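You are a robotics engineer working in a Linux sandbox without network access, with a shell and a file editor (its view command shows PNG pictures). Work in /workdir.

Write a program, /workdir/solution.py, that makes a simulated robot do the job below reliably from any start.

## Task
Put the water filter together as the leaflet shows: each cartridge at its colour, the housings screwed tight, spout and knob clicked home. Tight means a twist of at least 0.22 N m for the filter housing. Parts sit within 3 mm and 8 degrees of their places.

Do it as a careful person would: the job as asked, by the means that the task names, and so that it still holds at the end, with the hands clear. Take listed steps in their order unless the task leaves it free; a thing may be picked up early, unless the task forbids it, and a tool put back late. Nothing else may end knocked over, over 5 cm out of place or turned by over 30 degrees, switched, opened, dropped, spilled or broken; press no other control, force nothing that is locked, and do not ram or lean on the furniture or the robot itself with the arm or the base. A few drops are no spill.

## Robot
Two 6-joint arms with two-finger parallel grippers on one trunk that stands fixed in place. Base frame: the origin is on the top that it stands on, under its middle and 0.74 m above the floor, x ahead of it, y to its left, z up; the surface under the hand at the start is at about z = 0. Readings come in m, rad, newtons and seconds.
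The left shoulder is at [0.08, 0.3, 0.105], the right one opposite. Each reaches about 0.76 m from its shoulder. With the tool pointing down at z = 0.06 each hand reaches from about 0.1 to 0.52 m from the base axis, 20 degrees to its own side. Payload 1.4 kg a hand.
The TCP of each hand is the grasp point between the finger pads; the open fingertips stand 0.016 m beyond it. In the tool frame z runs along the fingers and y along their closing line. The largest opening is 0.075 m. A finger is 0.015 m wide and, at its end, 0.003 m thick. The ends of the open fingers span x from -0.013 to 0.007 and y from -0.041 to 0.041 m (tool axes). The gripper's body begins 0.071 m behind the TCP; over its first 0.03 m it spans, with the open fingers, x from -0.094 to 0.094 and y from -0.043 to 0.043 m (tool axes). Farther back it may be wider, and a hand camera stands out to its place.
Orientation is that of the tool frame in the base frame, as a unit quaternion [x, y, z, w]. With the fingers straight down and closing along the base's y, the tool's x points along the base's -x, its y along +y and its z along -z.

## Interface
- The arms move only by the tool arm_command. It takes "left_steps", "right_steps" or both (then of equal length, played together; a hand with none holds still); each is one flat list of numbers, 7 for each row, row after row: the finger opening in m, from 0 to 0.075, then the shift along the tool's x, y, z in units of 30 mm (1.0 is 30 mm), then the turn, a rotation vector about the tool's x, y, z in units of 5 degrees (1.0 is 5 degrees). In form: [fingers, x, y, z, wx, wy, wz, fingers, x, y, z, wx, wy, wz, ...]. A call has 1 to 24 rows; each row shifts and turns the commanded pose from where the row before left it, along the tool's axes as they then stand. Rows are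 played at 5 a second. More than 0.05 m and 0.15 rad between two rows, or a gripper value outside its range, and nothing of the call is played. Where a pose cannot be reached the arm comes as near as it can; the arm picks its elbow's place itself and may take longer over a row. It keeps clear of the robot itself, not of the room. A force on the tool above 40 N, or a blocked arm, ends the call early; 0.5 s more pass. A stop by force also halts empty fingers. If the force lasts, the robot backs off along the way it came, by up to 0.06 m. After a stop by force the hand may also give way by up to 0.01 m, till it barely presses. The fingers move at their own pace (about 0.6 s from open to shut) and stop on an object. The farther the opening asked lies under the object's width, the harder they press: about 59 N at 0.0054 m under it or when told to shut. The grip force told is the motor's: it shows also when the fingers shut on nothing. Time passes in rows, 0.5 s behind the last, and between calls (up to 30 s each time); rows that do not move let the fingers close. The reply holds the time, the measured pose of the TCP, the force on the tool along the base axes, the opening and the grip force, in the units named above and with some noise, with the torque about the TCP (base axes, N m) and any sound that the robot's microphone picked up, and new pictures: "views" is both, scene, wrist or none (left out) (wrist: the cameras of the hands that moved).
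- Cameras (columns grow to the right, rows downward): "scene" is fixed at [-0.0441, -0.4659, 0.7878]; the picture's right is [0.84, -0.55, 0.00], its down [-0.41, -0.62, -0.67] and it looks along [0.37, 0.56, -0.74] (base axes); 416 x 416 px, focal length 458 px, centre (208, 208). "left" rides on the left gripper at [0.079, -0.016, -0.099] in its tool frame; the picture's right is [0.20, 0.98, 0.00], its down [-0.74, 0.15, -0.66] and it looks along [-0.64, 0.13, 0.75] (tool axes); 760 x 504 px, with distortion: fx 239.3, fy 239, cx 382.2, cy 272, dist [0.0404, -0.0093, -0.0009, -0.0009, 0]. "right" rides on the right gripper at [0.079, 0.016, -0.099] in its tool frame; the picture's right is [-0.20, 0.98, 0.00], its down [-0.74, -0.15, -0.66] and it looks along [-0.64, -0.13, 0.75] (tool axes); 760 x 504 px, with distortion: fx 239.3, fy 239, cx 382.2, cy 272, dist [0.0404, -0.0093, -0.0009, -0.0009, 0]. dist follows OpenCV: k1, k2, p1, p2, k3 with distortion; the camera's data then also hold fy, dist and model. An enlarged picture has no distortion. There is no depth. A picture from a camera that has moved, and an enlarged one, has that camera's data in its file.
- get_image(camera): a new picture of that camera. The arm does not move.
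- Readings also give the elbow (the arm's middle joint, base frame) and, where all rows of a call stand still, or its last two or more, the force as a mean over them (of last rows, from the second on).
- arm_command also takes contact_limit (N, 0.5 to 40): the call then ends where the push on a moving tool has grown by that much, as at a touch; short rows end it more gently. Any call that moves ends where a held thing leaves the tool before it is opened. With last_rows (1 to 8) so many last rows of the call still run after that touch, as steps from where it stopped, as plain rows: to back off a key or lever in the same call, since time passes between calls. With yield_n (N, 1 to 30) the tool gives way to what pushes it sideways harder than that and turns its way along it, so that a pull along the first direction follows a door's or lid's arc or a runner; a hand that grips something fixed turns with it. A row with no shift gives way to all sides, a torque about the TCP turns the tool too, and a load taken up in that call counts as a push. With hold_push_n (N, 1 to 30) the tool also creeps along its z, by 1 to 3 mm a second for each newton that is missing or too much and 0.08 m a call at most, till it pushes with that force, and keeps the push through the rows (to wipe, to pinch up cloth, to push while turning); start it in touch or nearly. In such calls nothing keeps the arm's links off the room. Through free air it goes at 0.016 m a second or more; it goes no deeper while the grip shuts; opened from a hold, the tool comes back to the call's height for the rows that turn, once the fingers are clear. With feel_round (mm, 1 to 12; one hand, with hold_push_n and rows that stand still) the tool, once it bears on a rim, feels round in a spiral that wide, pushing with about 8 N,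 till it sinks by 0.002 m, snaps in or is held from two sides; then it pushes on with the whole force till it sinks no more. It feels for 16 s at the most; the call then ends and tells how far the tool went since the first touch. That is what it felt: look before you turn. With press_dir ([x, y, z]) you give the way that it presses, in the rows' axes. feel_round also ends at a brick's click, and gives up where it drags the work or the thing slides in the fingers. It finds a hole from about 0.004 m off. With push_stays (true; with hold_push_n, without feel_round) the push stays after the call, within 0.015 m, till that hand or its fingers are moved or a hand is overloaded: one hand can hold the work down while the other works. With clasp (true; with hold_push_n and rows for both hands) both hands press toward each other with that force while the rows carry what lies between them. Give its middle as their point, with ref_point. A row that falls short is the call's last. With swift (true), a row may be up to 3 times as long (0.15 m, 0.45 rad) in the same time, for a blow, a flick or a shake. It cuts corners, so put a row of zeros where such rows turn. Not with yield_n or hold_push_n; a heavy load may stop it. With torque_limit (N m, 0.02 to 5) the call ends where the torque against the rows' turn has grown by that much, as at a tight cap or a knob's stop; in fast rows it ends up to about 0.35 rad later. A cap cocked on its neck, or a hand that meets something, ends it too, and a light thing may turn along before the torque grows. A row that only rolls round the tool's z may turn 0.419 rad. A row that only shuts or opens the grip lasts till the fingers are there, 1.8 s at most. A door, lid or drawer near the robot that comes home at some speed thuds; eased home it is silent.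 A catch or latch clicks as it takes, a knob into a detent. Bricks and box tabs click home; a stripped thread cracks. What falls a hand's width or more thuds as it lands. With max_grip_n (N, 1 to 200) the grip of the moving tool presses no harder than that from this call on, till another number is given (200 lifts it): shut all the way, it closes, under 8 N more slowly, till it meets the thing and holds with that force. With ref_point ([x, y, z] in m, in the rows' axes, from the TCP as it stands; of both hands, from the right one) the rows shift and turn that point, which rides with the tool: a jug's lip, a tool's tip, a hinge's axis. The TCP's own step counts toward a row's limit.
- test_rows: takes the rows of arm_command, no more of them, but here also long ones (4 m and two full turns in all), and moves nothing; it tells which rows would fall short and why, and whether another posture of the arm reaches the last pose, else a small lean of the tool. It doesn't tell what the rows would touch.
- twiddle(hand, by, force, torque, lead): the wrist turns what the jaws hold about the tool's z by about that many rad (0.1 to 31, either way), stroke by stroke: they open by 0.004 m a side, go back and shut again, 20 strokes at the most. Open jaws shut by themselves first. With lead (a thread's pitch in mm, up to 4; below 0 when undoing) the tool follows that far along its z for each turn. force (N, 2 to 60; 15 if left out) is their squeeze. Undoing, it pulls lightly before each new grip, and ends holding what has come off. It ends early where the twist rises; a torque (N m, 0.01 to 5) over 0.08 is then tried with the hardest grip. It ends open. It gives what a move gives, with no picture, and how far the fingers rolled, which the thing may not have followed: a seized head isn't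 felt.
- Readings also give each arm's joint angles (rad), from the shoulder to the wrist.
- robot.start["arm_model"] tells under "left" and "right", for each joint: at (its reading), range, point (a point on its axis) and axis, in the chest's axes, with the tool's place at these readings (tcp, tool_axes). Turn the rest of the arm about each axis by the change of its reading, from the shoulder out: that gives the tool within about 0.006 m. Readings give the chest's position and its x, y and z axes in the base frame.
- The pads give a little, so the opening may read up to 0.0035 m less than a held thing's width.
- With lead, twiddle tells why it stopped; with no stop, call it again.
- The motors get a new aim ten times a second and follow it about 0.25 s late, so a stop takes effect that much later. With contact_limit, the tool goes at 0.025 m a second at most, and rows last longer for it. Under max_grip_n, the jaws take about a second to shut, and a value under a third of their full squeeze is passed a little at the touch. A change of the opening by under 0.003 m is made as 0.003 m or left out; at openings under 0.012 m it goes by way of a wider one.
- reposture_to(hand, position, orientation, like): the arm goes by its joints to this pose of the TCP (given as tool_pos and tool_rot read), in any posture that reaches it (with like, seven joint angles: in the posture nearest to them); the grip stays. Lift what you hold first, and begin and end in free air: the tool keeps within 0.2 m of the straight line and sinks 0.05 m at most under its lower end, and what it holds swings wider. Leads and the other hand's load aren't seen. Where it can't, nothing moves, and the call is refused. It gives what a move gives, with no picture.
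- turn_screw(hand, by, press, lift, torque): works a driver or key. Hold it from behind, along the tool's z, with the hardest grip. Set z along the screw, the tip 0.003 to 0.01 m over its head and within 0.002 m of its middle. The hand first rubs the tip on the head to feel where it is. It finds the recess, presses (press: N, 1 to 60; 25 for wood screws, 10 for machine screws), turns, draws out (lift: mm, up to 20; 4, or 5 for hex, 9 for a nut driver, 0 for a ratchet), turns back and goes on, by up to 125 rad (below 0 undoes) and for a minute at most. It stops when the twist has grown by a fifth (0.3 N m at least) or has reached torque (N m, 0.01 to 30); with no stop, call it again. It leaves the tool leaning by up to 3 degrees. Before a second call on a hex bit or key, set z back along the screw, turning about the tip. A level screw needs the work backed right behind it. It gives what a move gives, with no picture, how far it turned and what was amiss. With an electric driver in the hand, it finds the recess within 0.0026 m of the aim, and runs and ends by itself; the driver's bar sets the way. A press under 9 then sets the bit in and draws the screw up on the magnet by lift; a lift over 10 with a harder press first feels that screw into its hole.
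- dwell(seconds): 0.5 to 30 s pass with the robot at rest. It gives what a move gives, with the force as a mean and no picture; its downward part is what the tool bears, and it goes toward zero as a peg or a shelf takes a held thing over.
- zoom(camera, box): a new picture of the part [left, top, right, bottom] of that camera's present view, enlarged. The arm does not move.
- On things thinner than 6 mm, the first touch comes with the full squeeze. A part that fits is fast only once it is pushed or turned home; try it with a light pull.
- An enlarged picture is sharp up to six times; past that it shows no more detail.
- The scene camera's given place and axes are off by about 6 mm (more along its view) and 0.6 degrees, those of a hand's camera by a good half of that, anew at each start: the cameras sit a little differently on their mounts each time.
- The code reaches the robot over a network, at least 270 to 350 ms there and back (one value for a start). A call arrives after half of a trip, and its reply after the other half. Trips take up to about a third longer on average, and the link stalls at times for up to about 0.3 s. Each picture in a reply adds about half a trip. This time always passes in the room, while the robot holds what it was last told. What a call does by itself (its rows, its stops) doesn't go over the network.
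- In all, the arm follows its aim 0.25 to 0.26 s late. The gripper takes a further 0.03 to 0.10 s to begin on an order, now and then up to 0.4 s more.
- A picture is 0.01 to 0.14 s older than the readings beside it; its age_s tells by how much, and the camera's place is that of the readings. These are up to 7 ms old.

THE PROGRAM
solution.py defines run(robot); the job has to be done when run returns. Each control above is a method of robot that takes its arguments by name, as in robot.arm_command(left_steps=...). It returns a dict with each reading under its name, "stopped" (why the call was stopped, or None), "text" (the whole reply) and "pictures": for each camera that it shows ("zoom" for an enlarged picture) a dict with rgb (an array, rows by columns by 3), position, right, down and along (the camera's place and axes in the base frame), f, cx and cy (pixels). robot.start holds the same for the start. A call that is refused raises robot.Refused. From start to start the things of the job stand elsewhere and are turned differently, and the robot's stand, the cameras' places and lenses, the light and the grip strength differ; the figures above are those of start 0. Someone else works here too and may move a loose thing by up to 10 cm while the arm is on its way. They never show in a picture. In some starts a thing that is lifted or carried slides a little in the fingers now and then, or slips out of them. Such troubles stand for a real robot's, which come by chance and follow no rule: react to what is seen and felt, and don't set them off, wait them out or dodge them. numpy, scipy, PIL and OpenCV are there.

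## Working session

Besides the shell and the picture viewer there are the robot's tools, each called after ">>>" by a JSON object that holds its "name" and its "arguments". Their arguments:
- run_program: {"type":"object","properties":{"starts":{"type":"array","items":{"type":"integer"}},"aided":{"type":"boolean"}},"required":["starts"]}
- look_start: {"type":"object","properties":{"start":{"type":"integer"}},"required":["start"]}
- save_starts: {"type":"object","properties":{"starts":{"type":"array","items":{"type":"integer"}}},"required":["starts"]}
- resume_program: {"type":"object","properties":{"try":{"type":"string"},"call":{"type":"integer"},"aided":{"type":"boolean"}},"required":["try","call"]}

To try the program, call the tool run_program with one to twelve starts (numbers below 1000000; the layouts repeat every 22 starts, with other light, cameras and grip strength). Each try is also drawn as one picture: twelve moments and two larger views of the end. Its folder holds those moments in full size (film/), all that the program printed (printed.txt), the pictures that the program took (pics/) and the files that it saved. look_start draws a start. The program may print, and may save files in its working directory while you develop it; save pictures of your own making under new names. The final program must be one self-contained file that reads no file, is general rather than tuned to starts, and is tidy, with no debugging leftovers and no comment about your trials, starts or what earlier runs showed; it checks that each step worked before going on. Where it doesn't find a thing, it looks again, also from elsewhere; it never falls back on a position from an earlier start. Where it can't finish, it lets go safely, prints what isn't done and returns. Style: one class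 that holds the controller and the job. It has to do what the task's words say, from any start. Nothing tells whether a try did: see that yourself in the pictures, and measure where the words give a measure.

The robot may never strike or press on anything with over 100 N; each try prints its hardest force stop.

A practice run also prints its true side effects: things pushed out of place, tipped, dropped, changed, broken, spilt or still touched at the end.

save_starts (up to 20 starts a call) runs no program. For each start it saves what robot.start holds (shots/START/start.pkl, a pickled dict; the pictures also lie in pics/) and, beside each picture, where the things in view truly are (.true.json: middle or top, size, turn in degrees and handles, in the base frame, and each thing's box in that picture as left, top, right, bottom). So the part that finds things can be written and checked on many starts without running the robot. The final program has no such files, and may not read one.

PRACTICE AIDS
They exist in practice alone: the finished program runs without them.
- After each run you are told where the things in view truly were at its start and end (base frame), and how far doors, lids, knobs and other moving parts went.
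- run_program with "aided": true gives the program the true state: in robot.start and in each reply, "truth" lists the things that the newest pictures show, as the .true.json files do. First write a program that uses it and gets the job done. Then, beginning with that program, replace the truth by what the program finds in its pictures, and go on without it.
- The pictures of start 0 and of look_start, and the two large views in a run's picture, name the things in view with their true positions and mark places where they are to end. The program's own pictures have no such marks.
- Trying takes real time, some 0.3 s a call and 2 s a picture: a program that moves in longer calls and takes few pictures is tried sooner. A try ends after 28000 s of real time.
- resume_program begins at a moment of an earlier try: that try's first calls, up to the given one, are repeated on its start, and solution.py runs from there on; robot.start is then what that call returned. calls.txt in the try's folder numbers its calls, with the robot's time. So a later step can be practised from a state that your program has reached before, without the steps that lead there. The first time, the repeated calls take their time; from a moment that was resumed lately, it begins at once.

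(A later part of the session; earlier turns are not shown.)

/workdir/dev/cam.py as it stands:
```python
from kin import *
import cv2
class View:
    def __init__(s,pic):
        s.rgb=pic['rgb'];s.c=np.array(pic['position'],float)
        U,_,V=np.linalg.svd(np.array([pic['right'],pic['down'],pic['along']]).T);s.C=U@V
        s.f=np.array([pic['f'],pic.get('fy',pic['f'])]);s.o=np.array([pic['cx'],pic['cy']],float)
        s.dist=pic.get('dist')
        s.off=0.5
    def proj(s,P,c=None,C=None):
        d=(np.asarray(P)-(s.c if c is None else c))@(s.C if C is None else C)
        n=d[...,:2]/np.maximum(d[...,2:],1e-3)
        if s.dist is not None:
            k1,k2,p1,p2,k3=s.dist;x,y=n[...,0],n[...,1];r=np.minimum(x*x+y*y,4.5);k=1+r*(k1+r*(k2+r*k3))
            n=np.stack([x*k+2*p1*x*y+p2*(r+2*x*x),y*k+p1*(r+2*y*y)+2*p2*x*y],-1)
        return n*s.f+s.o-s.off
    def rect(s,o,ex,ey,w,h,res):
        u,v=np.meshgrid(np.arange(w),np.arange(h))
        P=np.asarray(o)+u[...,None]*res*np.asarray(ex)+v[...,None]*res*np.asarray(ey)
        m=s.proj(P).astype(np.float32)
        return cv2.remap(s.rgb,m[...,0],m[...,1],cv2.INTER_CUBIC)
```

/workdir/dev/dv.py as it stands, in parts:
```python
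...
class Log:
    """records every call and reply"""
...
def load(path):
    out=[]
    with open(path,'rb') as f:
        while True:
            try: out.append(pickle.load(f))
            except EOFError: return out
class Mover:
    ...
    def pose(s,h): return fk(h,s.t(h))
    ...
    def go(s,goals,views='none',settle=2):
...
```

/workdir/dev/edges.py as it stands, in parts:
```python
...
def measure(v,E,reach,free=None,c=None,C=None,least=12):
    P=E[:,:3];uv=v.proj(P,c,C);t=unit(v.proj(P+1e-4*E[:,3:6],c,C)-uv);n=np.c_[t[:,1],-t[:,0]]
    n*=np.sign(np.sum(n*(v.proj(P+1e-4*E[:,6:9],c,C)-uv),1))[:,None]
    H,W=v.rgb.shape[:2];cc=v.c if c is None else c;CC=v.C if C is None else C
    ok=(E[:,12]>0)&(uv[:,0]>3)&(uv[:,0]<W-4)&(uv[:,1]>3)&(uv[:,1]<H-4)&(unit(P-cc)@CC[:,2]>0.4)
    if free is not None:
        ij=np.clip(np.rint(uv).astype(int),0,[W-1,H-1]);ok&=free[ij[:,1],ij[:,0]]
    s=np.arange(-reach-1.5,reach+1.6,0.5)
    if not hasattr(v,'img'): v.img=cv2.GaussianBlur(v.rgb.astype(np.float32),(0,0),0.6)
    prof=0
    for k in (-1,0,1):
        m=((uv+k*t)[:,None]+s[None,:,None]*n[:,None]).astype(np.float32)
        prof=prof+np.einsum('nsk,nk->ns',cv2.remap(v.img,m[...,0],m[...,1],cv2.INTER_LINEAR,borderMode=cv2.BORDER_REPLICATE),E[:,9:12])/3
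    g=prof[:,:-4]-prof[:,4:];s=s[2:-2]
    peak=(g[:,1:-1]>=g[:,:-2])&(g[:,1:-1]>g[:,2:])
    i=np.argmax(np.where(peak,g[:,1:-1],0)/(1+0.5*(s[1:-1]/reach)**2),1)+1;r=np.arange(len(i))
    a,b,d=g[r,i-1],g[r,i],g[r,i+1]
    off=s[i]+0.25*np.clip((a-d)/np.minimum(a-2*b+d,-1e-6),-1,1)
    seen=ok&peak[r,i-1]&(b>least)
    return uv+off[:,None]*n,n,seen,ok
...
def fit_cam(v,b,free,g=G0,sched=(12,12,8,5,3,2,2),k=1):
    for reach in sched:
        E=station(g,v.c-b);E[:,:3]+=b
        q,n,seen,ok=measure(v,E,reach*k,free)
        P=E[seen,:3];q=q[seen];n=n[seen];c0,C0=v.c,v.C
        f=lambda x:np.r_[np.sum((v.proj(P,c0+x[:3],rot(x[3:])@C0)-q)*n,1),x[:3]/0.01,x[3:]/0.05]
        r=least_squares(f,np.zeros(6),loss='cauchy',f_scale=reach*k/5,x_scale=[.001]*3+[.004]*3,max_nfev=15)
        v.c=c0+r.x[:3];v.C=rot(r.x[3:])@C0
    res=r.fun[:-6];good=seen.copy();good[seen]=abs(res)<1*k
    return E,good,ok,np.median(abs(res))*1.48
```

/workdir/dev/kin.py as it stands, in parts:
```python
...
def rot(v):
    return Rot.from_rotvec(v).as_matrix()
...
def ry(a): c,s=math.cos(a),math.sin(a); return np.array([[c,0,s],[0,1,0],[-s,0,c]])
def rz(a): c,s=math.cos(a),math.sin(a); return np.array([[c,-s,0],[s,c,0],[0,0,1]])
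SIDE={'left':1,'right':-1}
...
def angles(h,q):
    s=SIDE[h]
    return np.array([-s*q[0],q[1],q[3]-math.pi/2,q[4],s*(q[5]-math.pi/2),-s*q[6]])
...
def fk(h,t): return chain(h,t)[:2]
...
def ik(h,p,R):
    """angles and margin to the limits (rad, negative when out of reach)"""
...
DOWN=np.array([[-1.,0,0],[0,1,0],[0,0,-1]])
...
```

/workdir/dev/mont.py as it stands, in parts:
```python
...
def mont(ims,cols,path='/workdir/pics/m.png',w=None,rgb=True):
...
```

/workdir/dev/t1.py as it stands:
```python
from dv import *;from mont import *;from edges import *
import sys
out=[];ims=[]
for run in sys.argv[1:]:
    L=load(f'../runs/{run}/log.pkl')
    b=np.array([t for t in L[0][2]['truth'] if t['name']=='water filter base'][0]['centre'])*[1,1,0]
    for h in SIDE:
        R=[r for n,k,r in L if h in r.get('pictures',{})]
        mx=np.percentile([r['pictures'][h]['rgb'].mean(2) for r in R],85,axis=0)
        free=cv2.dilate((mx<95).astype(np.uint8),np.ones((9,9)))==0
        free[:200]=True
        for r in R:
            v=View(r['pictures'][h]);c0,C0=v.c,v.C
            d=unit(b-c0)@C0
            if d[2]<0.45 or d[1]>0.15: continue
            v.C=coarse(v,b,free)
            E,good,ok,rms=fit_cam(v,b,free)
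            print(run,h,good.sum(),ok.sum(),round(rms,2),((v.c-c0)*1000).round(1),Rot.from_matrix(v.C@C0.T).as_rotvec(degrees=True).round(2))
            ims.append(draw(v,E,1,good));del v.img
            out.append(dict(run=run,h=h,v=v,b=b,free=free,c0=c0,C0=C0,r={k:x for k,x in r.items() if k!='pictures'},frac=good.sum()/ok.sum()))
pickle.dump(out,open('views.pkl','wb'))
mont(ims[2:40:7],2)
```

View /workdir/pics/m.png

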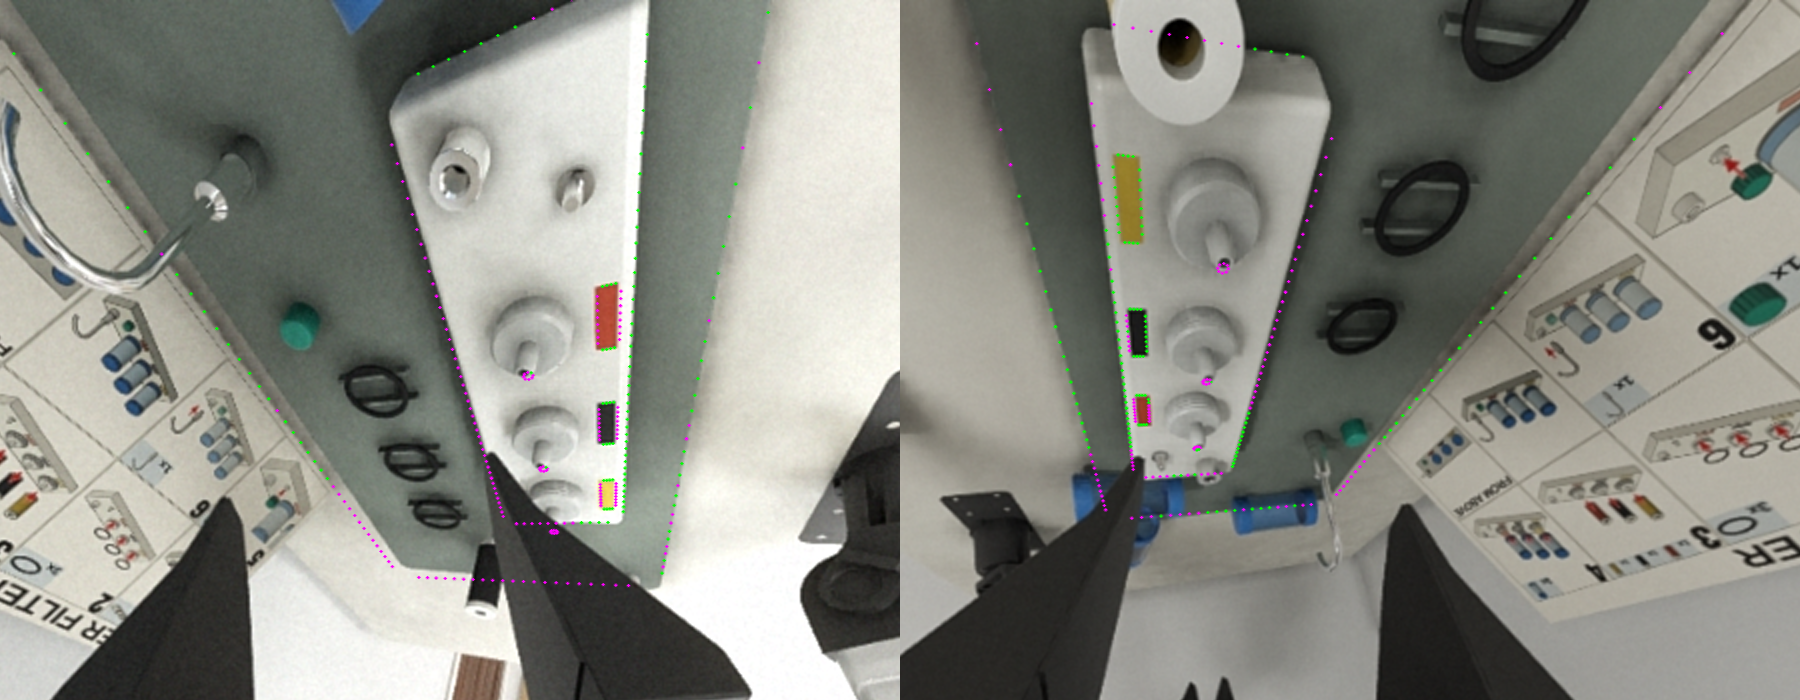

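```bash
cd /workdir/dev; python3 - <<'E'
from dv import *;from edges import *
import json
for s in range(0,20,2):
    d=pickle.load(open(f'../shots/{s}/start.pkl','rb'));out=[]
    for c in ('scene','left','right'):
        im=d['pictures'][c]['rgb'].reshape(-1,3).astype(float);l=im.mean(1)
        m=(l>np.percentile(l,60))&(im.max(1)<250);w=np.median(im[m]/l[m,None],0);out.append((w.round(2).tolist(),int(np.percentile(l,80))))
    print(s,out)
V,g=pickle.load(open('views1.pkl','rb'))
for o in V[::9]:
    v=o['v'];im=v.rgb.reshape(-1,3).astype(float);l=im.mean(1)
    m=(l>np.percentile(l,60))&(im.max(1)<250);w=np.median(im[m]/l[m,None],0)
    def col(p):
        u=np.rint(v.proj(o['b']+p)).astype(int)
        if u.min()<2 or u[0]>757 or u[1]>501: return None
        return (v.rgb[u[1]-1:u[1]+2,u[0]-1:u[0]+2].mean((0,1))/w).round().astype(int).tolist()
    print(o['run'][4:],o['h'][0],w.round(2),'base',col([-0.02,-0.085,0.045]),'board',col([0.09,-0.06,0.01]),'table',col([-0.13,0,0]),'y',col([-0.0386,0.12,0.045]),'k',col([-0.0386,0.038,0.045]),'r',col([-0.0386,-0.044,0.045]))
E
```

```text
0 [([0.98, 1.0, 1.01], 211), ([0.97, 1.0, 1.02], 221), ([0.99, 1.0, 1.01], 195)]
2 [([1.01, 1.0, 0.98], 204), ([1.04, 1.0, 0.96], 230), ([1.02, 1.01, 0.97], 158)]
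4 [([1.04, 1.0, 0.96], 216), ([1.03, 1.0, 0.97], 195), ([1.03, 1.01, 0.96], 176)]
6 [([0.95, 1.02, 1.03], 216), ([1.0, 1.01, 0.99], 191), ([1.0, 1.01, 0.99], 187)]
8 [([1.01, 1.0, 0.99], 206), ([1.04, 1.0, 0.96], 186), ([1.02, 0.99, 0.98], 180)]
10 [([0.95, 1.01, 1.04], 195), ([0.99, 1.0, 1.01], 238), ([1.02, 1.02, 0.96], 182)]
12 [([1.02, 0.99, 0.99], 193), ([1.05, 0.99, 0.96], 199), ([1.02, 1.0, 0.98], 186)]
14 [([1.0, 1.01, 0.98], 254), ([1.02, 1.01, 0.98], 234), ([0.94, 1.03, 1.03], 163)]
16 [([0.99, 1.01, 0.99], 199), ([1.03, 1.01, 0.96], 157), ([1.05, 1.0, 0.95], 156)]
18 [([0.98, 1.01, 1.01], 183), ([1.04, 1.01, 0.95], 206), ([1.01, 1.01, 0.98], 181)]
start8 l [1.04 1.   0.96] base [199, 202, 202] board [85, 92, 88] table None y [191, 166, 65] k [35, 35, 36] r [151, 62, 49]
start8 l [1.03 0.99 0.98] base [162, 161, 158] board [98, 98, 96] table None y [141, 121, 56] k [28, 27, 26] r [104, 48, 40]
start8 l [1.03 1.   0.98] base [51, 50, 50] board [87, 93, 88] table [181, 179, 174] y [160, 136, 52] k [34, 34, 35] r [38, 36, 36]
start8 r [1.02 0.99 0.99] base [154, 156, 157] board [56, 62, 59] table [165, 165, 162] y [146, 125, 59] k [34, 34, 36] r [118, 51, 43]
start8 r [1.02 0.99 0.99] base [186, 188, 191] board [70, 77, 75] table [184, 185, 183] y [167, 146, 80] k [59, 60, 63] r [146, 77, 70]
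start1 l [1.01 1.01 0.98] base [183, 184, 184] board [145, 145, 141] table None y [146, 124, 45] k [30, 31, 31] r [149, 61, 44]
start1 l [1.01 1.01 0.97] base [185, 186, 185] board [90, 97, 91] table None y [143, 120, 43] k [30, 30, 31] r [154, 60, 43]
start1 r [1.04 1.01 0.95] base [228, 229, 230] board [108, 115, 109] table [223, 222, 217] y [181, 157, 65] k [46, 45, 46] r [186, 79, 59]
start1 r [1.04 1.01 0.96] base [203, 202, 201] board [97, 106, 99] table [199, 197, 193] y [166, 144, 65] k [49, 48, 46] r [166, 76, 56]
start1 r [1.04 1.01 0.95] base [209, 210, 207] board [102, 109, 102] table [205, 204, 199] y [171, 150, 76] k [65, 65, 64] r [179, 95, 80]
start7 l [1.04 1.02 0.95] base [180, 180, 178] board [139, 138, 135] table [176, 173, 167] y [186, 160, 59] k [31, 31, 31] r [137, 54, 40]
start7 l [1.05 1.02 0.93] base [159, 161, 162] board [105, 107, 108] table [171, 172, 171] y [144, 122, 48] k [27, 28, 28] r [128, 51, 38]
start7 r [1.01 1.01 0.98] base [190, 191, 189] board [78, 84, 78] table [196, 195, 189] y [205, 182, 95] k [70, 71, 69] r [157, 85, 74]
start7 r [1.01 1.01 0.98] base [202, 204, 201] board [86, 94, 87] table [209, 207, 202] y [217, 197, 93] k [44, 43, 43] r [163, 69, 51]
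start7 r [1.01 1.01 0.99] base [205, 206, 204] board [88, 96, 89] table [212, 211, 205] y [219, 199, 103] k [64, 65, 64] r [165, 78, 64]
```

```bash
cd /workdir/dev; python3 - <<'E'
s=open('edges.py').read()
old=s[s.index("    i=np.argmax(np.where(peak"):s.index("    a,b,d=g[r,i-1]")]
new='''    rel=np.where(peak,g[:,1:-1]/(abs(prof[:,3:-3])+25),0)/(1+0.5*(s[1:-1]/reach)**2)
    i=np.argmax(rel>=0.6*rel.max(1,keepdims=True),1)+1;r=np.arange(len(i))
'''
s=s.replace(old,new)
s=s.replace("        q,n,seen,ok=measure(v,E,reach*k,free)\n","        q,n,seen,ok=measure(v,E,reach*k,free)\n        if reach>7: seen&=E[:,0]<b[0]+0.22\n")
open('edges.py','w').write(s)
E
python3 t1.py 005_start8 005_start1 005_start7 > t1.txt; python3 t2.py | tail -7 | head -1 & python3 t2.py free > t2.txt; wait; tail -7 t2.txt; python3 t5.py views1.pkl | head -18;  python3 t5.py views2.pkl | head -6
```

```text
6 0.19277096608695307 {'top': 45.47, 'rb': 5.85, 'lx': -38.72, 'lw': 5.4, 'll': 19.9, 'y0': 119.98, 'pitch': 82.02, 'nx': -0.14, 'hz': 80.09, 'hr': 2.51, 'rB': 3.1, 'bx': 74.22, 'by': -0.32}
6 0.19358706440909376 {'top': 45.49, 'rb': 5.86, 'lx': -38.67, 'lw': 5.4, 'll': 19.89, 'y0': 119.88, 'pitch': 81.96, 'nx': -0.07, 'hz': 80.11, 'hr': 2.51, 'rB': 2.85, 'bx': 74.26, 'by': -0.28}
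('005_start1', 'left') [-0.0059  0.0073 -0.0107 -0.0003]
('005_start1', 'right') [-0.0027 -0.0011 -0.0069 -0.0004]
('005_start7', 'left') [-0.007   0.004  -0.014   0.0004]
('005_start7', 'right') [-0.0009  0.0043 -0.0121  0.0002]
('005_start8', 'left') [-0.0052  0.0037 -0.0093 -0.0004]
('005_start8', 'right') [-0.0029 -0.0031  0.0007 -0.0013]
bpos [1.62 2.95 3.19 2.57 1.82 2.03] {'flex': 2.92, 'lash': 3.09, 'dir': 3.14, 'gain': 2.94, 'bpos': 2.36, 'brot': 2.43, 'len': 2.94, 'bend': 2.72, 'twist': 3.08, 'sin1': 3.09, 'sin2': 3.2}
brot [1.58 1.51 2.89 2.05 1.78 1.47] {'flex': 2.18, 'lash': 2.23, 'dir': 2.24, 'gain': 2.18, 'brot': 1.88, 'len': 2.35, 'bend': 2.18, 'twist': 2.32, 'sin1': 2.27, 'sin2': 2.35}
gain [1.21 1.21 2.42 1.79 1.38 1.28] {'flex': 1.58, 'lash': 1.64, 'dir': 1.74, 'gain': 1.55, 'len': 1.83, 'bend': 1.7, 'twist': 1.89, 'sin1': 1.57, 'sin2': 1.6}
dir [1.16 1.05 2.47 1.72 1.33 0.91] {'flex': 1.54, 'lash': 1.53, 'dir': 1.44, 'len': 1.54, 'bend': 1.56, 'twist': 1.58, 'sin1': 1.57, 'sin2': 1.6}
lash [1.17 1.04 2.39 1.66 1.23 0.86] {'flex': 1.42, 'lash': 1.39, 'len': 1.44, 'bend': 1.45, 'twist': 1.48, 'sin1': 1.46, 'sin2': 1.51}
len [1.19 1.04 2.38 1.66 1.32 0.85] {'flex': 1.42, 'len': 1.41, 'bend': 1.41, 'twist': 1.44, 'sin1': 1.41, 'sin2': 1.46}
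('005_start1', 'left') [0.7 0.3 0.4] [0.16 0.19 0.09]
   off [2, -1, -5, 23, -10, -31]   mount [2, -6, 1, 1, 1, 0]   bpos [4, 2, -4]   brot [0, -10]   gain [-3, 7, -4, -14, -9, 0]   dir [-2, -1, 0, 0, -1, -1]   lash [0, 2, -1, 3, 1, 3]   len [0, 1, 1, 0]
('005_start1', 'right') [0.5 0.8 0.5] [0.16 0.16 0.05]
   off [0, 11, 5, -13, 12, 39]   mount [6, 1, -9, -5, -1, 2]   bpos [-1, -4, -3]   brot [-2, -26]   gain [1, 4, -4, -8, -3, 0]   dir [-3, 0, 0, 0, -1, 0]   lash [0, 3, 1, 4, 0, 5]   len [0, 1, 1, 1]
('005_start7', 'left') [1.  0.8 1.3] [0.36 0.23 0.11]
   off [-1, 3, -2, -24, -2, -30]   mount [5, 3, -3, -1, 2, -2]   bpos [-7, 3, -3]   brot [-1, -25]   gain [-4, 6, -2, -11, -3, -4]   dir [-3, 0, 0, -1, -2, 1]   lash [0, 4, 0, 1, 3, -5]   len [1, -3, 1, -4]
('005_start7', 'right') [0.8 1.2 1.4] [0.19 0.22 0.12]
   off [-2, -9, 19, -33, 6, -2]   mount [3, 8, -7, 7, -5, -2]   bpos [-4, 1, 0]   brot [-3, -18]   gain [7, 9, -2, -8, 4, -1]   dir [-2, 0, 0, 0, 1, 0]   lash [0, 4, 2, -4, 3, 5]   len [1, -2, 2, 1]
('005_start8', 'left') [0.8 0.7 0.4] [0.09 0.18 0.15]
   off [-9, -3, -2, 31, 34, 19]   mount [4, 3, -2, 2, 1, 0]   bpos [6, -3, -3]   brot [0, -11]   gain [4, 7, -6, -17, -4, 0]   dir [-3, 1, 1, 0, 0, 0]   lash [0, 4, 0, 4, 3, 4]   len [1, 2, 1, 1]
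('005_start8', 'right') [0.5 0.4 0.4] [0.08 0.1  0.1 ]
   off [-1, 9, -1, 8, 6, 13]   mount [-11, -12, 18, -1, 4, 3]   bpos [1, -2, -4]   brot [-1, -17]   gain [-1, 3, -4, -6, -3, 0]   dir [-2, -1, 0, 0, 0, -1]   lash [0, 1, 0, 1, 2, 2]   len [0, 1, 1, 1]
bpos [1.64 2.97 3.22 2.58 1.9  2.02] {'flex': 2.94, 'lash': 3.09, 'dir': 3.12, 'gain': 2.93, 'bpos': 2.39, 'brot': 2.39, 'len': 2.95, 'bend': 2.75, 'twist': 3.06, 'sin1': 3.07, 'sin2': 3.18}
brot [1.58 1.57 2.94 2.01 1.86 1.46] {'flex': 2.21, 'lash': 2.25, 'dir': 2.25, 'gain': 2.17, 'brot': 1.9, 'len': 2.36, 'bend': 2.19, 'twist': 2.34, 'sin1': 2.25, 'sin2': 2.33}
gain [1.14 1.27 2.42 1.76 1.41 1.33] {'flex': 1.63, 'lash': 1.67, 'dir': 1.76, 'gain': 1.55, 'len': 1.84, 'bend': 1.71, 'twist': 1.9, 'sin1': 1.56, 'sin2': 1.59}
dir [1.12 1.1  2.48 1.69 1.35 0.97] {'flex': 1.56, 'lash': 1.54, 'dir': 1.45, 'len': 1.57, 'bend': 1.56, 'twist': 1.57, 'sin1': 1.56, 'sin2': 1.57}
lash [1.14 1.07 2.4  1.65 1.26 0.92] {'flex': 1.45, 'lash': 1.41, 'len': 1.46, 'bend': 1.46, 'twist': 1.49, 'sin1': 1.46, 'sin2': 1.51}
sin1 [0.98 1.09 2.4  1.73 1.38 0.9 ] {'flex': 1.45, 'len': 1.43, 'bend': 1.43, 'twist': 1.45, 'sin1': 1.41, 'sin2': 1.45}
```

```bash
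cd /workdir; cat > solution.py <<'E'
import sys,time; sys.path.insert(0,'/workdir/dev')
from dv import *
def run(robot):
    robot=Log(robot);m=Mover(robot)
    m.go({h:m.t(h)+[0,-0.3,0.0,-0.1,0,0] for h in SIDE})
    m.go({h:np.array([SIDE[h]*1.0,0.1,-0.1,1.4,0,0]) for h in SIDE},views='wrist')
    for o in (0.06,0.045,0.03,0.015,0.0,0.075):
        m.open={h:o for h in SIDE}
        m.last=robot.arm_command(left_steps=[o,0,0,0,0,0,0]*5,right_steps=[o,0,0,0,0,0,0]*5,views='wrist')
        print(m.last['left_opening'],m.last['right_opening'],m.last['left_finger_force'])
        for h in SIDE: robot.zoom(camera=h,box=[230,190,530,390])
    # right camera looks along +y at the left gripper
    m.go({h:np.array([0,-0.3,-0.2,1.2,0,0]) for h in SIDE})
    Rr=rz(math.radians(80))@ry(-math.radians(45))@DOWN
    tr,mg=ik('right',np.array([0.28,-0.03,0.30]),Rr);print(mg)
    m.go({'right':tr})
    for yaw,tilt,roll in ((0,40,0),(0,40,90),(0,40,-90),(-70,80,0),(-70,80,90),(-30,50,45)):
        R=rz(math.radians(yaw))@ry(-math.radians(tilt))@rz(math.radians(roll))@DOWN
        t,mg=ik('left',np.array([0.35,0.13,0.27]),R);print(mg)
        if mg>0:
            m.go({'left':t});robot.zoom(camera='right',box=[180,60,580,325])
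E
```

```text
(no output)
```

>>> {"name": "run_program", "arguments": {"starts": [8]}}

```text
start 8: the program ran to its end; ended at 60 s after 35 calls; force stops 0; side effects: none; picture: runs/006_start8/film.png
truly, at the start (base frame, m): housing seal middle [0.415, 0.29, 0.021], turned -90.0 degrees; sediment cartridge middle [0.216, 0.329, 0.055], turned 89.0 degrees; housing seal middle [0.415, 0.198, 0.021], turned -90.0 degrees; carbon cartridge middle [0.342, 0.396, 0.055], turned 93.0 degrees; housing seal middle [0.415, 0.106, 0.021], turned -90.0 degrees; ceramic cartridge middle [0.219, 0.428, 0.055], turned 101.0 degrees; filter housing middle [0.245, -0.13, 0.066], turned -90.0 degrees; filter housing middle [0.245, -0.22, 0.066], turned -90.0 degrees; filter housing middle [0.34, -0.175, 0.066], turned -90.0 degrees; filter spout middle [0.43, -0.098, 0.087], turned -90.0 degrees; flow knob middle [0.501, 0.069, 0.021], turned 6.0 degrees; grey filter board middle [0.355, 0.095, 0.014], turned -90.0 degrees; water filter base middle [0.28, 0.095, 0.046], turned -90.0 degrees; leaflet middle [0.643, 0.167, 0.133], turned -87.0 degrees
truly, at the end (base frame, m): housing seal middle [0.415, 0.29, 0.021], turned -90.0 degrees; sediment cartridge middle [0.216, 0.329, 0.055], turned 89.0 degrees; housing seal middle [0.415, 0.198, 0.021], turned -90.0 degrees; carbon cartridge middle [0.342, 0.396, 0.055], turned 93.0 degrees; housing seal middle [0.415, 0.106, 0.021], turned -90.0 degrees; ceramic cartridge middle [0.219, 0.428, 0.055], turned 101.0 degrees; filter housing middle [0.245, -0.22, 0.066], turned -90.0 degrees; filter housing middle [0.34, -0.175, 0.066], turned -90.0 degrees; filter spout middle [0.43, -0.098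, 0.087], turned -90.0 degrees; flow knob middle [0.501, 0.069, 0.021], turned 6.0 degrees; water filter base middle [0.28, 0.095, 0.046], turned -90.0 degrees; grey filter board middle [0.355, 0.095, 0.014], turned -90.0 degrees; leaflet middle [0.643, 0.167, 0.133], turned -87.0 degrees
0.06 0.06 0.1
0.045 0.045 0.0
0.03 0.03 0.0
0.015 0.015 0.0
0.0 0.0 44.7
0.075 0.075 0.0
0.29490874191752914
0.29960706381554014
0.0035808156441827776
0.3250227211644705
0.4429625029447273
0.3571739168157546
0.6537683602399472
```

```bash
cd /workdir/dev; python3 - <<'E'
from dv import *;from mont import *
L=load('../runs/006_start8/log.pkl')
z=[r['pictures']['zoom']['rgb'] for n,k,r in L if n=='zoom']
g=lambda i:(255*(i/255.)**0.6).astype(np.uint8)
mont([g(i) for i in z[12:]+[z[0],z[4],z[8]]],3,w=600)
E
```

```text
(no output)
```

View /workdir/pics/m.png

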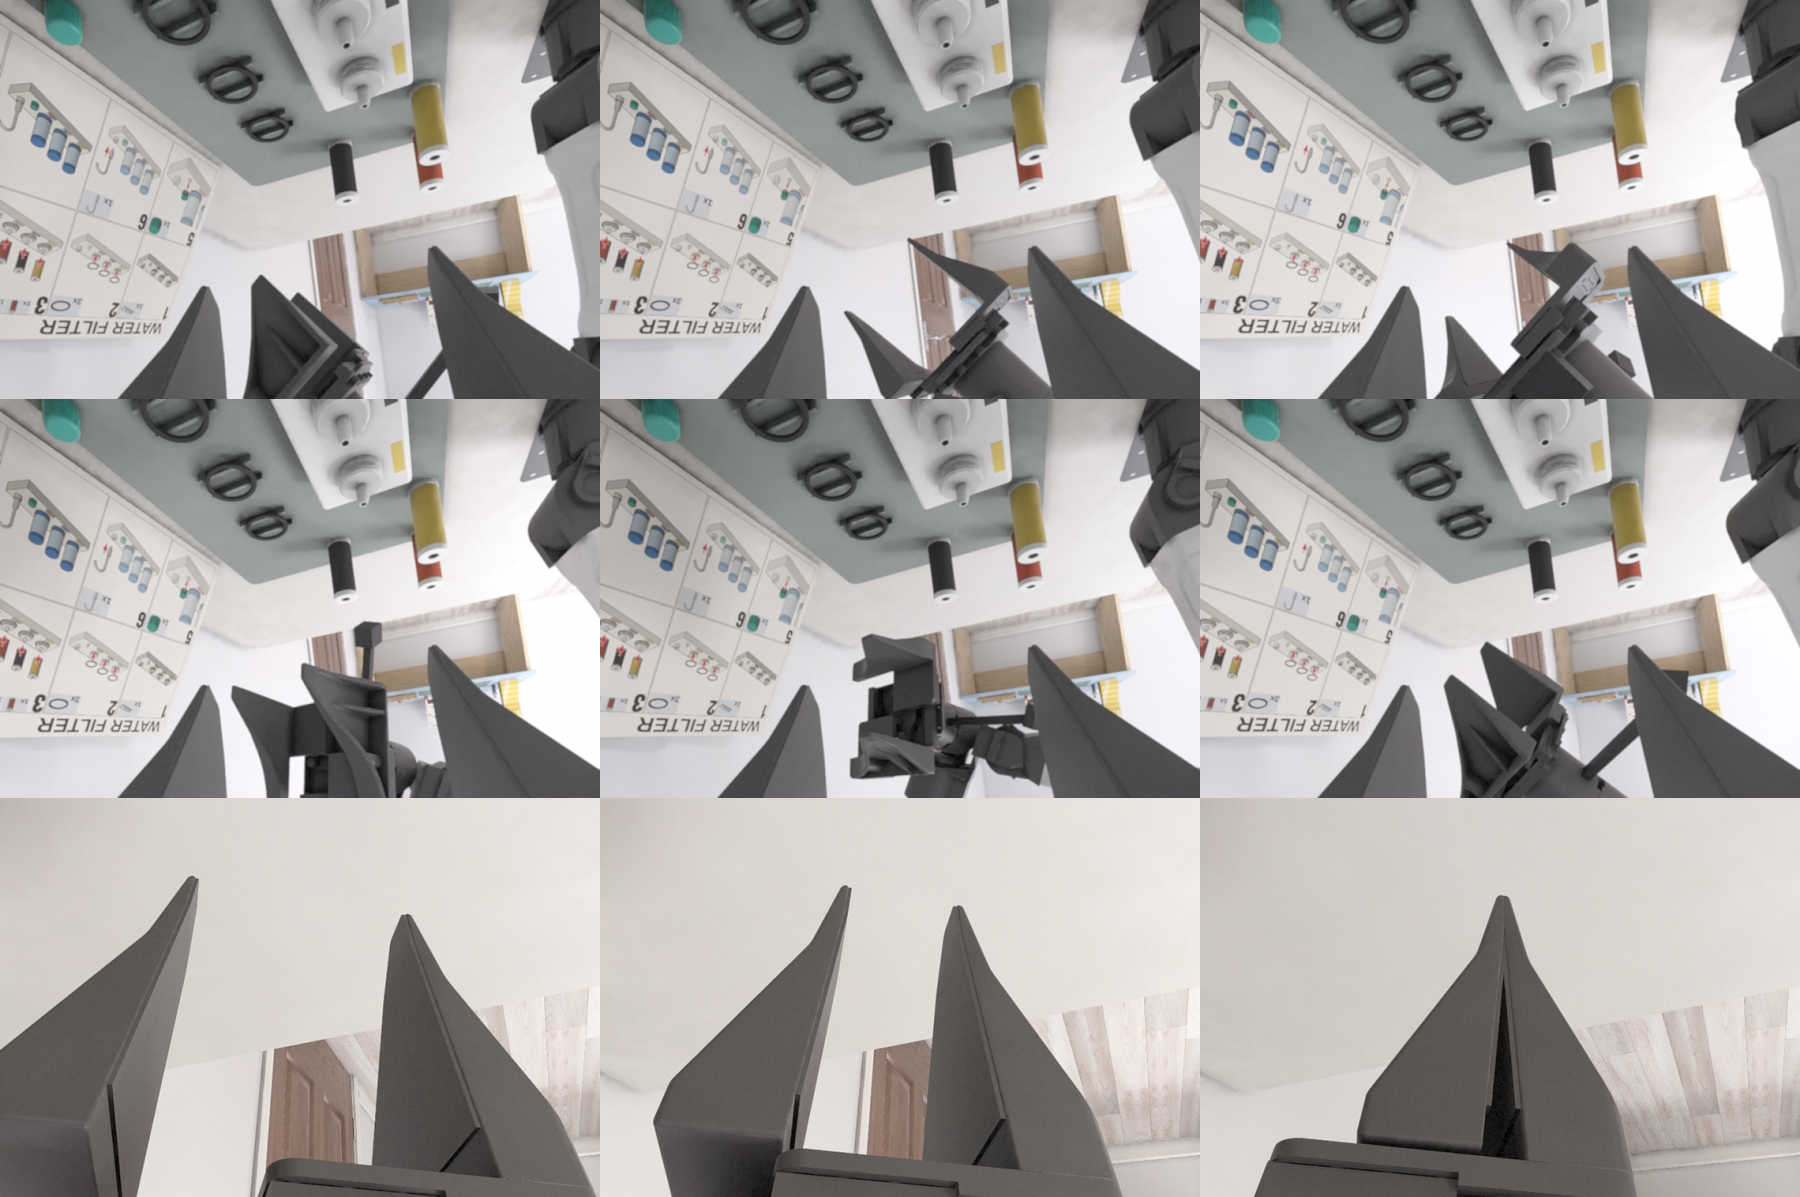

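```bash
cd /workdir; cat > solution.py <<'E'
import sys,time; sys.path.insert(0,'/workdir/dev')
from dv import *
from cam import View
def run(robot):
    robot=Log(robot);m=Mover(robot)
    m.go({h:m.t(h)+[0,-0.3,0.0,-0.1,0,0] for h in SIDE})
    m.go({'right':np.array([-1.0,0.1,-0.1,1.4,0,0]),'left':np.array([0,-0.3,-0.4,0.8,0,0])})
    v=View(robot.start['pictures']['scene'])
    for ax,sg in ((1,1),(1,-1),(0,1),(0,-1),(2,-1)):
        best=(0,None)
        for p in ([0.33,0.05,0.33],[0.25,0.0,0.4],[0.3,-0.05,0.33],[0.35,0.15,0.36]):
          p=np.array(p);d=(p-v.c)/np.linalg.norm(p-v.c)*sg
          for a in np.radians(np.arange(0,360,10)):
            e=np.cross(d,Z);e=rot(d*a)@e/np.linalg.norm(e);R=np.zeros((3,3));R[:,ax]=d;R[:,(ax+1)%3]=e;R[:,(ax+2)%3]=np.cross(d,e)
            t,mg=ik('left',p,R)
            if mg>best[0] and (p-0.2*R[:,2])[2]>0.27: best=(mg,t)
        print(ax,sg,best)
        if best[1] is None: continue
        m.go({'left':best[1]});p,R=m.pose('left')
        u=v.proj(p-0.09*R[:,2]-0.02*R[:,0]);robot.zoom(camera='scene',box=[int(u[0]-100),int(u[1]-100),int(u[0]+100),int(u[1]+100)])
        u=v.proj(p-0.04*R[:,2]-0.02*R[:,0]);robot.zoom(camera='scene',box=[int(u[0]-55),int(u[1]-55),int(u[0]+55),int(u[1]+55)])
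E
```

```text
(no output)
```

>>> {"name": "run_program", "arguments": {"starts": [8]}}

```text
start 8: the program crashed; ended at 8 s after 4 calls; force stops 0; side effects: none; picture: runs/007_start8/film.png
truly, at the start (base frame, m): housing seal middle [0.415, 0.29, 0.021], turned -90.0 degrees; sediment cartridge middle [0.216, 0.329, 0.055], turned 89.0 degrees; housing seal middle [0.415, 0.198, 0.021], turned -90.0 degrees; carbon cartridge middle [0.342, 0.396, 0.055], turned 93.0 degrees; housing seal middle [0.415, 0.106, 0.021], turned -90.0 degrees; ceramic cartridge middle [0.219, 0.428, 0.055], turned 101.0 degrees; filter housing middle [0.245, -0.13, 0.066], turned -90.0 degrees; filter housing middle [0.245, -0.22, 0.066], turned -90.0 degrees; filter housing middle [0.34, -0.175, 0.066], turned -90.0 degrees; filter spout middle [0.43, -0.098, 0.087], turned -90.0 degrees; flow knob middle [0.501, 0.069, 0.021], turned 6.0 degrees; grey filter board middle [0.355, 0.095, 0.014], turned -90.0 degrees; water filter base middle [0.28, 0.095, 0.046], turned -90.0 degrees; leaflet middle [0.643, 0.167, 0.133], turned -87.0 degrees
truly, at the end (base frame, m): housing seal middle [0.415, 0.29, 0.021], turned -90.0 degrees; sediment cartridge middle [0.216, 0.329, 0.055], turned 89.0 degrees; housing seal middle [0.415, 0.198, 0.021], turned -90.0 degrees; carbon cartridge middle [0.342, 0.396, 0.055], turned 93.0 degrees; housing seal middle [0.415, 0.106, 0.021], turned -90.0 degrees; ceramic cartridge middle [0.219, 0.428, 0.055], turned 101.0 degrees; filter housing middle [0.245, -0.13, 0.066], turned -90.0 degrees; filter housing middle [0.245, -0.22, 0.066], turned -90.0 degrees; filter housing middle [0.34, -0.175, 0.066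], turned -90.0 degrees; filter spout middle [0.43, -0.098, 0.087], turned -90.0 degrees; flow knob middle [0.501, 0.069, 0.021], turned 6.0 degrees; water filter base middle [0.28, 0.095, 0.046], turned -90.0 degrees; grey filter board middle [0.355, 0.095, 0.014], turned -90.0 degrees; leaflet middle [0.643, 0.167, 0.133], turned -87.0 degrees
1 1 (0.8533298368448003, array([-0.2006, -0.661 ,  0.576 ,  0.0849, -0.3908, -0.6888]))
Traceback (most recent call last):
  File "solution.py", line 20, in run
    u=v.proj(p-0.09*R[:,2]-0.02*R[:,0]);robot.zoom(camera='scene',box=[int(u[0]-100),int(u[1]-100),int(u[0]+100),int(u[1]+100)])
                                        ~~~~~~~~~~^^^^^^^^^^^^^^^^^^^^^^^^^^^^^^^^^^^^^^^^^^^^^^^^^^^^^^^^^^^^^^^^^^^^^^^^^^^^^^
  File "/workdir/dev/dv.py", line 12, in call
    try: r=f(**k)
           ~^^^^^
Refused: -47 is not a number from 0 to 416
```

```bash
cd /workdir/dev; python3 - <<'E'
from dv import *;from mont import *;from cam import *
L=load('../runs/007_start8/log.pkl');ims=[];k=0
for n,a,r in L:
    if n=='arm_command': p,R=fk('left',angles('left',r['left_joint angles']));k=0
    if n=='zoom':
        v=View(r['pictures']['zoom']);d=R.T@(p-v.c);ax=np.argmax(abs(d));i,j=[(1,2),(0,2),(0,1)][ax]
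        if k==0:
            o=np.zeros(3);o[i]=-0.16;o[j]=-0.26 if j==2 else -0.14
            im=v.rect(p+R@o,R[:,i],R[:,j],600,600,0.0005)
            z=View([x for x in L[L.index((n,a,r)) if False else [id(e[2]) for e in L].index(id(r))+1:] if x[0]=='zoom'][0][2]['pictures']['zoom'])
            im2=z.rect(p+R@o,R[:,i],R[:,j],600,600,0.0005);m=cv2.erode((im2.sum(2)>0).astype(np.uint8),np.ones((7,7)))>0;im[m]=im2[m]
            im=(255*(im/255.)**0.6).astype(np.uint8)
            for q in range(0,600,40):
                im[q,::4]=(255,0,0);im[::4,q]=(255,0,0)
                cv2.putText(im,str(round(o[i]*1000+q/2)),(q,12),0,0.4,(0,0,255));cv2.putText(im,str(round(o[j]*1000+q/2)),(0,q+12),0,0.4,(0,0,255))
            ims.append(im)
        k+=1
mont(ims,3)
E
```

```text
Traceback (most recent call last):
  File "<stdin>", line 6, in <module>
KeyError: 'pictures'
```

View /workdir/pics/m.png

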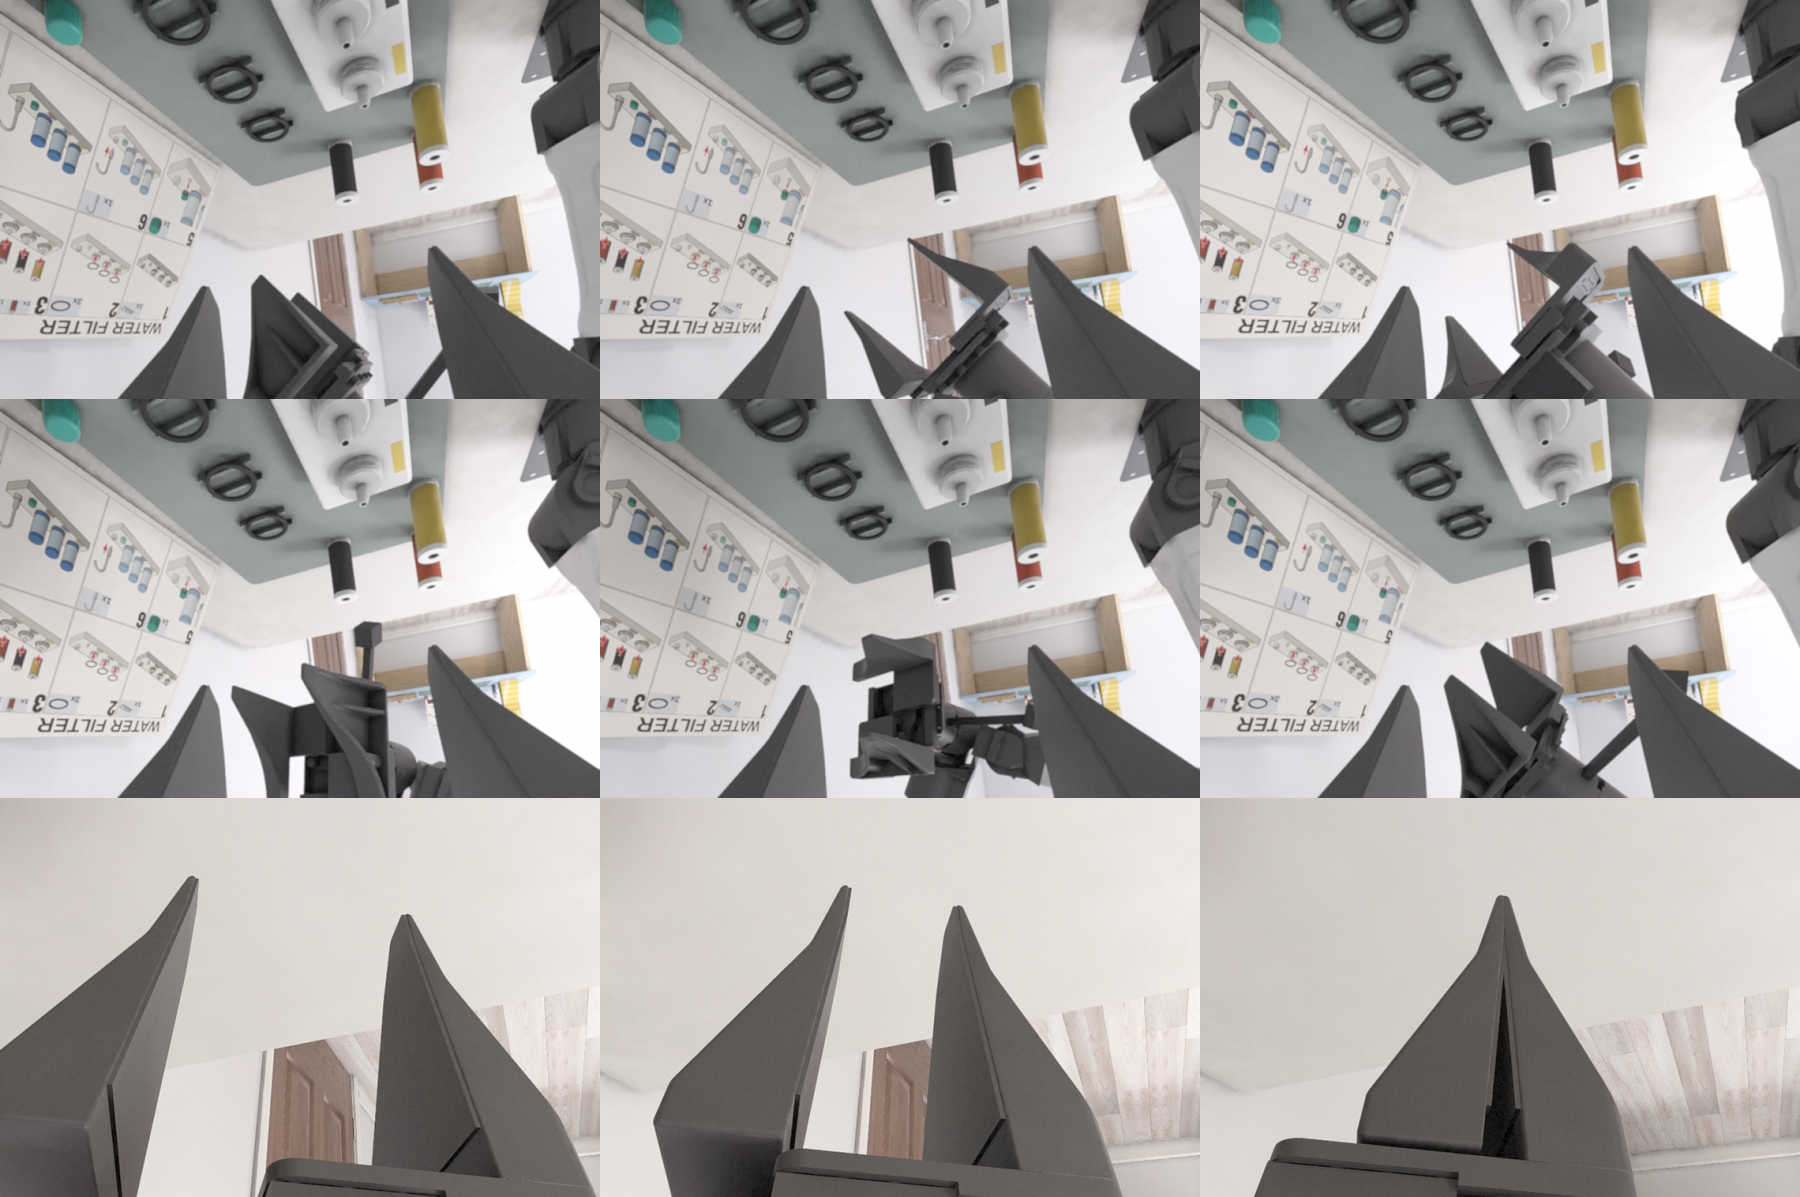

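```bash
cd /workdir; python3 - <<'E'
s=open('solution.py').read()
s=s.replace("([0.33,0.05,0.33],[0.25,0.0,0.4],[0.3,-0.05,0.33],[0.35,0.15,0.36])","([0.33,0.0,0.26],[0.3,-0.05,0.3],[0.3,-0.1,0.33],[0.35,0.05,0.25],[0.28,0.05,0.22])")
s=s.replace("[2]>0.27:","[2]>0.25 and abs(v.proj(p-0.09*R[:,2])-208).max()<150:")
s=s.replace("u=v.proj(p-0.09*R[:,2]-0.02*R[:,0])","u=np.clip(v.proj(p-0.09*R[:,2]-0.02*R[:,0]),100,316)").replace("u=v.proj(p-0.04*R[:,2]-0.02*R[:,0])","u=np.clip(v.proj(p-0.04*R[:,2]-0.02*R[:,0]),55,361)")
open('solution.py','w').write(s)
E
```

```text
(no output)
```

>>> {"name": "run_program", "arguments": {"starts": [8]}}

```text
start 8: the program ran to its end; ended at 24 s after 12 calls; force stops 0; side effects: none; picture: runs/008_start8/film.png
truly, at the start (base frame, m): housing seal middle [0.415, 0.29, 0.021], turned -90.0 degrees; sediment cartridge middle [0.216, 0.329, 0.055], turned 89.0 degrees; housing seal middle [0.415, 0.198, 0.021], turned -90.0 degrees; carbon cartridge middle [0.342, 0.396, 0.055], turned 93.0 degrees; housing seal middle [0.415, 0.106, 0.021], turned -90.0 degrees; ceramic cartridge middle [0.219, 0.428, 0.055], turned 101.0 degrees; filter housing middle [0.245, -0.13, 0.066], turned -90.0 degrees; filter housing middle [0.245, -0.22, 0.066], turned -90.0 degrees; filter housing middle [0.34, -0.175, 0.066], turned -90.0 degrees; filter spout middle [0.43, -0.098, 0.087], turned -90.0 degrees; flow knob middle [0.501, 0.069, 0.021], turned 6.0 degrees; grey filter board middle [0.355, 0.095, 0.014], turned -90.0 degrees; water filter base middle [0.28, 0.095, 0.046], turned -90.0 degrees; leaflet middle [0.643, 0.167, 0.133], turned -87.0 degrees
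truly, at the end (base frame, m): housing seal middle [0.415, 0.29, 0.021], turned -90.0 degrees; sediment cartridge middle [0.216, 0.329, 0.055], turned 89.0 degrees; housing seal middle [0.415, 0.198, 0.021], turned -90.0 degrees; carbon cartridge middle [0.342, 0.396, 0.055], turned 93.0 degrees; housing seal middle [0.415, 0.106, 0.021], turned -90.0 degrees; ceramic cartridge middle [0.219, 0.428, 0.055], turned 101.0 degrees; filter housing middle [0.245, -0.13, 0.066], turned -90.0 degrees; filter housing middle [0.245, -0.22, 0.066], turned -90.0 degrees; filter housing middle [0.34, -0.175, 0.066], turned -90.0 degrees; filter spout middle [0.43, -0.098, 0.087], turned -90.0 degrees; flow knob middle [0.501, 0.069, 0.021], turned 6.0 degrees; water filter base middle [0.28, 0.095, 0.046], turned -90.0 degrees; grey filter board middle [0.355, 0.095, 0.014], turned -90.0 degrees; leaflet middle [0.643, 0.167, 0.133], turned -87.0 degrees
1 1 (np.float64(0.8594931726107085), array([-0.6034, -0.314 ,  0.624 , -0.0766, -0.3929, -0.8352]))
1 -1 (0, None)
0 1 (0.8688852384462687, array([-1.1953, -0.2705,  0.6071, -0.3367,  0.4406,  0.6474]))
0 -1 (np.float64(0.48101501773181243), array([-0.2822,  0.1186,  0.0656,  1.0549, -0.926 , -1.5676]))
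2 -1 (0, None)
```

```bash
cd /workdir/dev; python3 - <<'E'
from dv import *;from mont import *;from cam import *
L=load('../runs/008_start8/log.pkl');ims=[];k=0
for idx,(n,a,r) in enumerate(L):
    if n=='arm_command': p,R=fk('left',angles('left',r['left_joint angles']));k=0
    if n=='zoom':
        v=View(r['pictures']['zoom']);d=R.T@(p-v.c);ax=np.argmax(abs(d));i,j=[(1,2),(0,2),(0,1)][ax]
        if k==0:
            o=np.zeros(3);o[i]=-0.16;o[j]=-0.26 if j==2 else -0.14
            im=v.rect(p+R@o,R[:,i],R[:,j],600,600,0.0005)
            z=View(L[idx+1][2]['pictures']['zoom'])
            im2=z.rect(p+R@o,R[:,i],R[:,j],600,600,0.0005);m=cv2.erode((im2.sum(2)>0).astype(np.uint8),np.ones((7,7)))>0;im[m]=im2[m]
            im=(255*(im/255.)**0.6).astype(np.uint8)
            for q in range(0,600,40):
                im[q,::4]=(255,0,0);im[::4,q]=(255,0,0)
                cv2.putText(im,str(round(o[i]*1000+q/2)),(q,12),0,0.4,(0,0,255));cv2.putText(im,str(round(o[j]*1000+q/2)),(0,q+12),0,0.4,(0,0,255))
            ims.append(im)
        k+=1
mont(ims,3)
E
```

```text
(no output)
```

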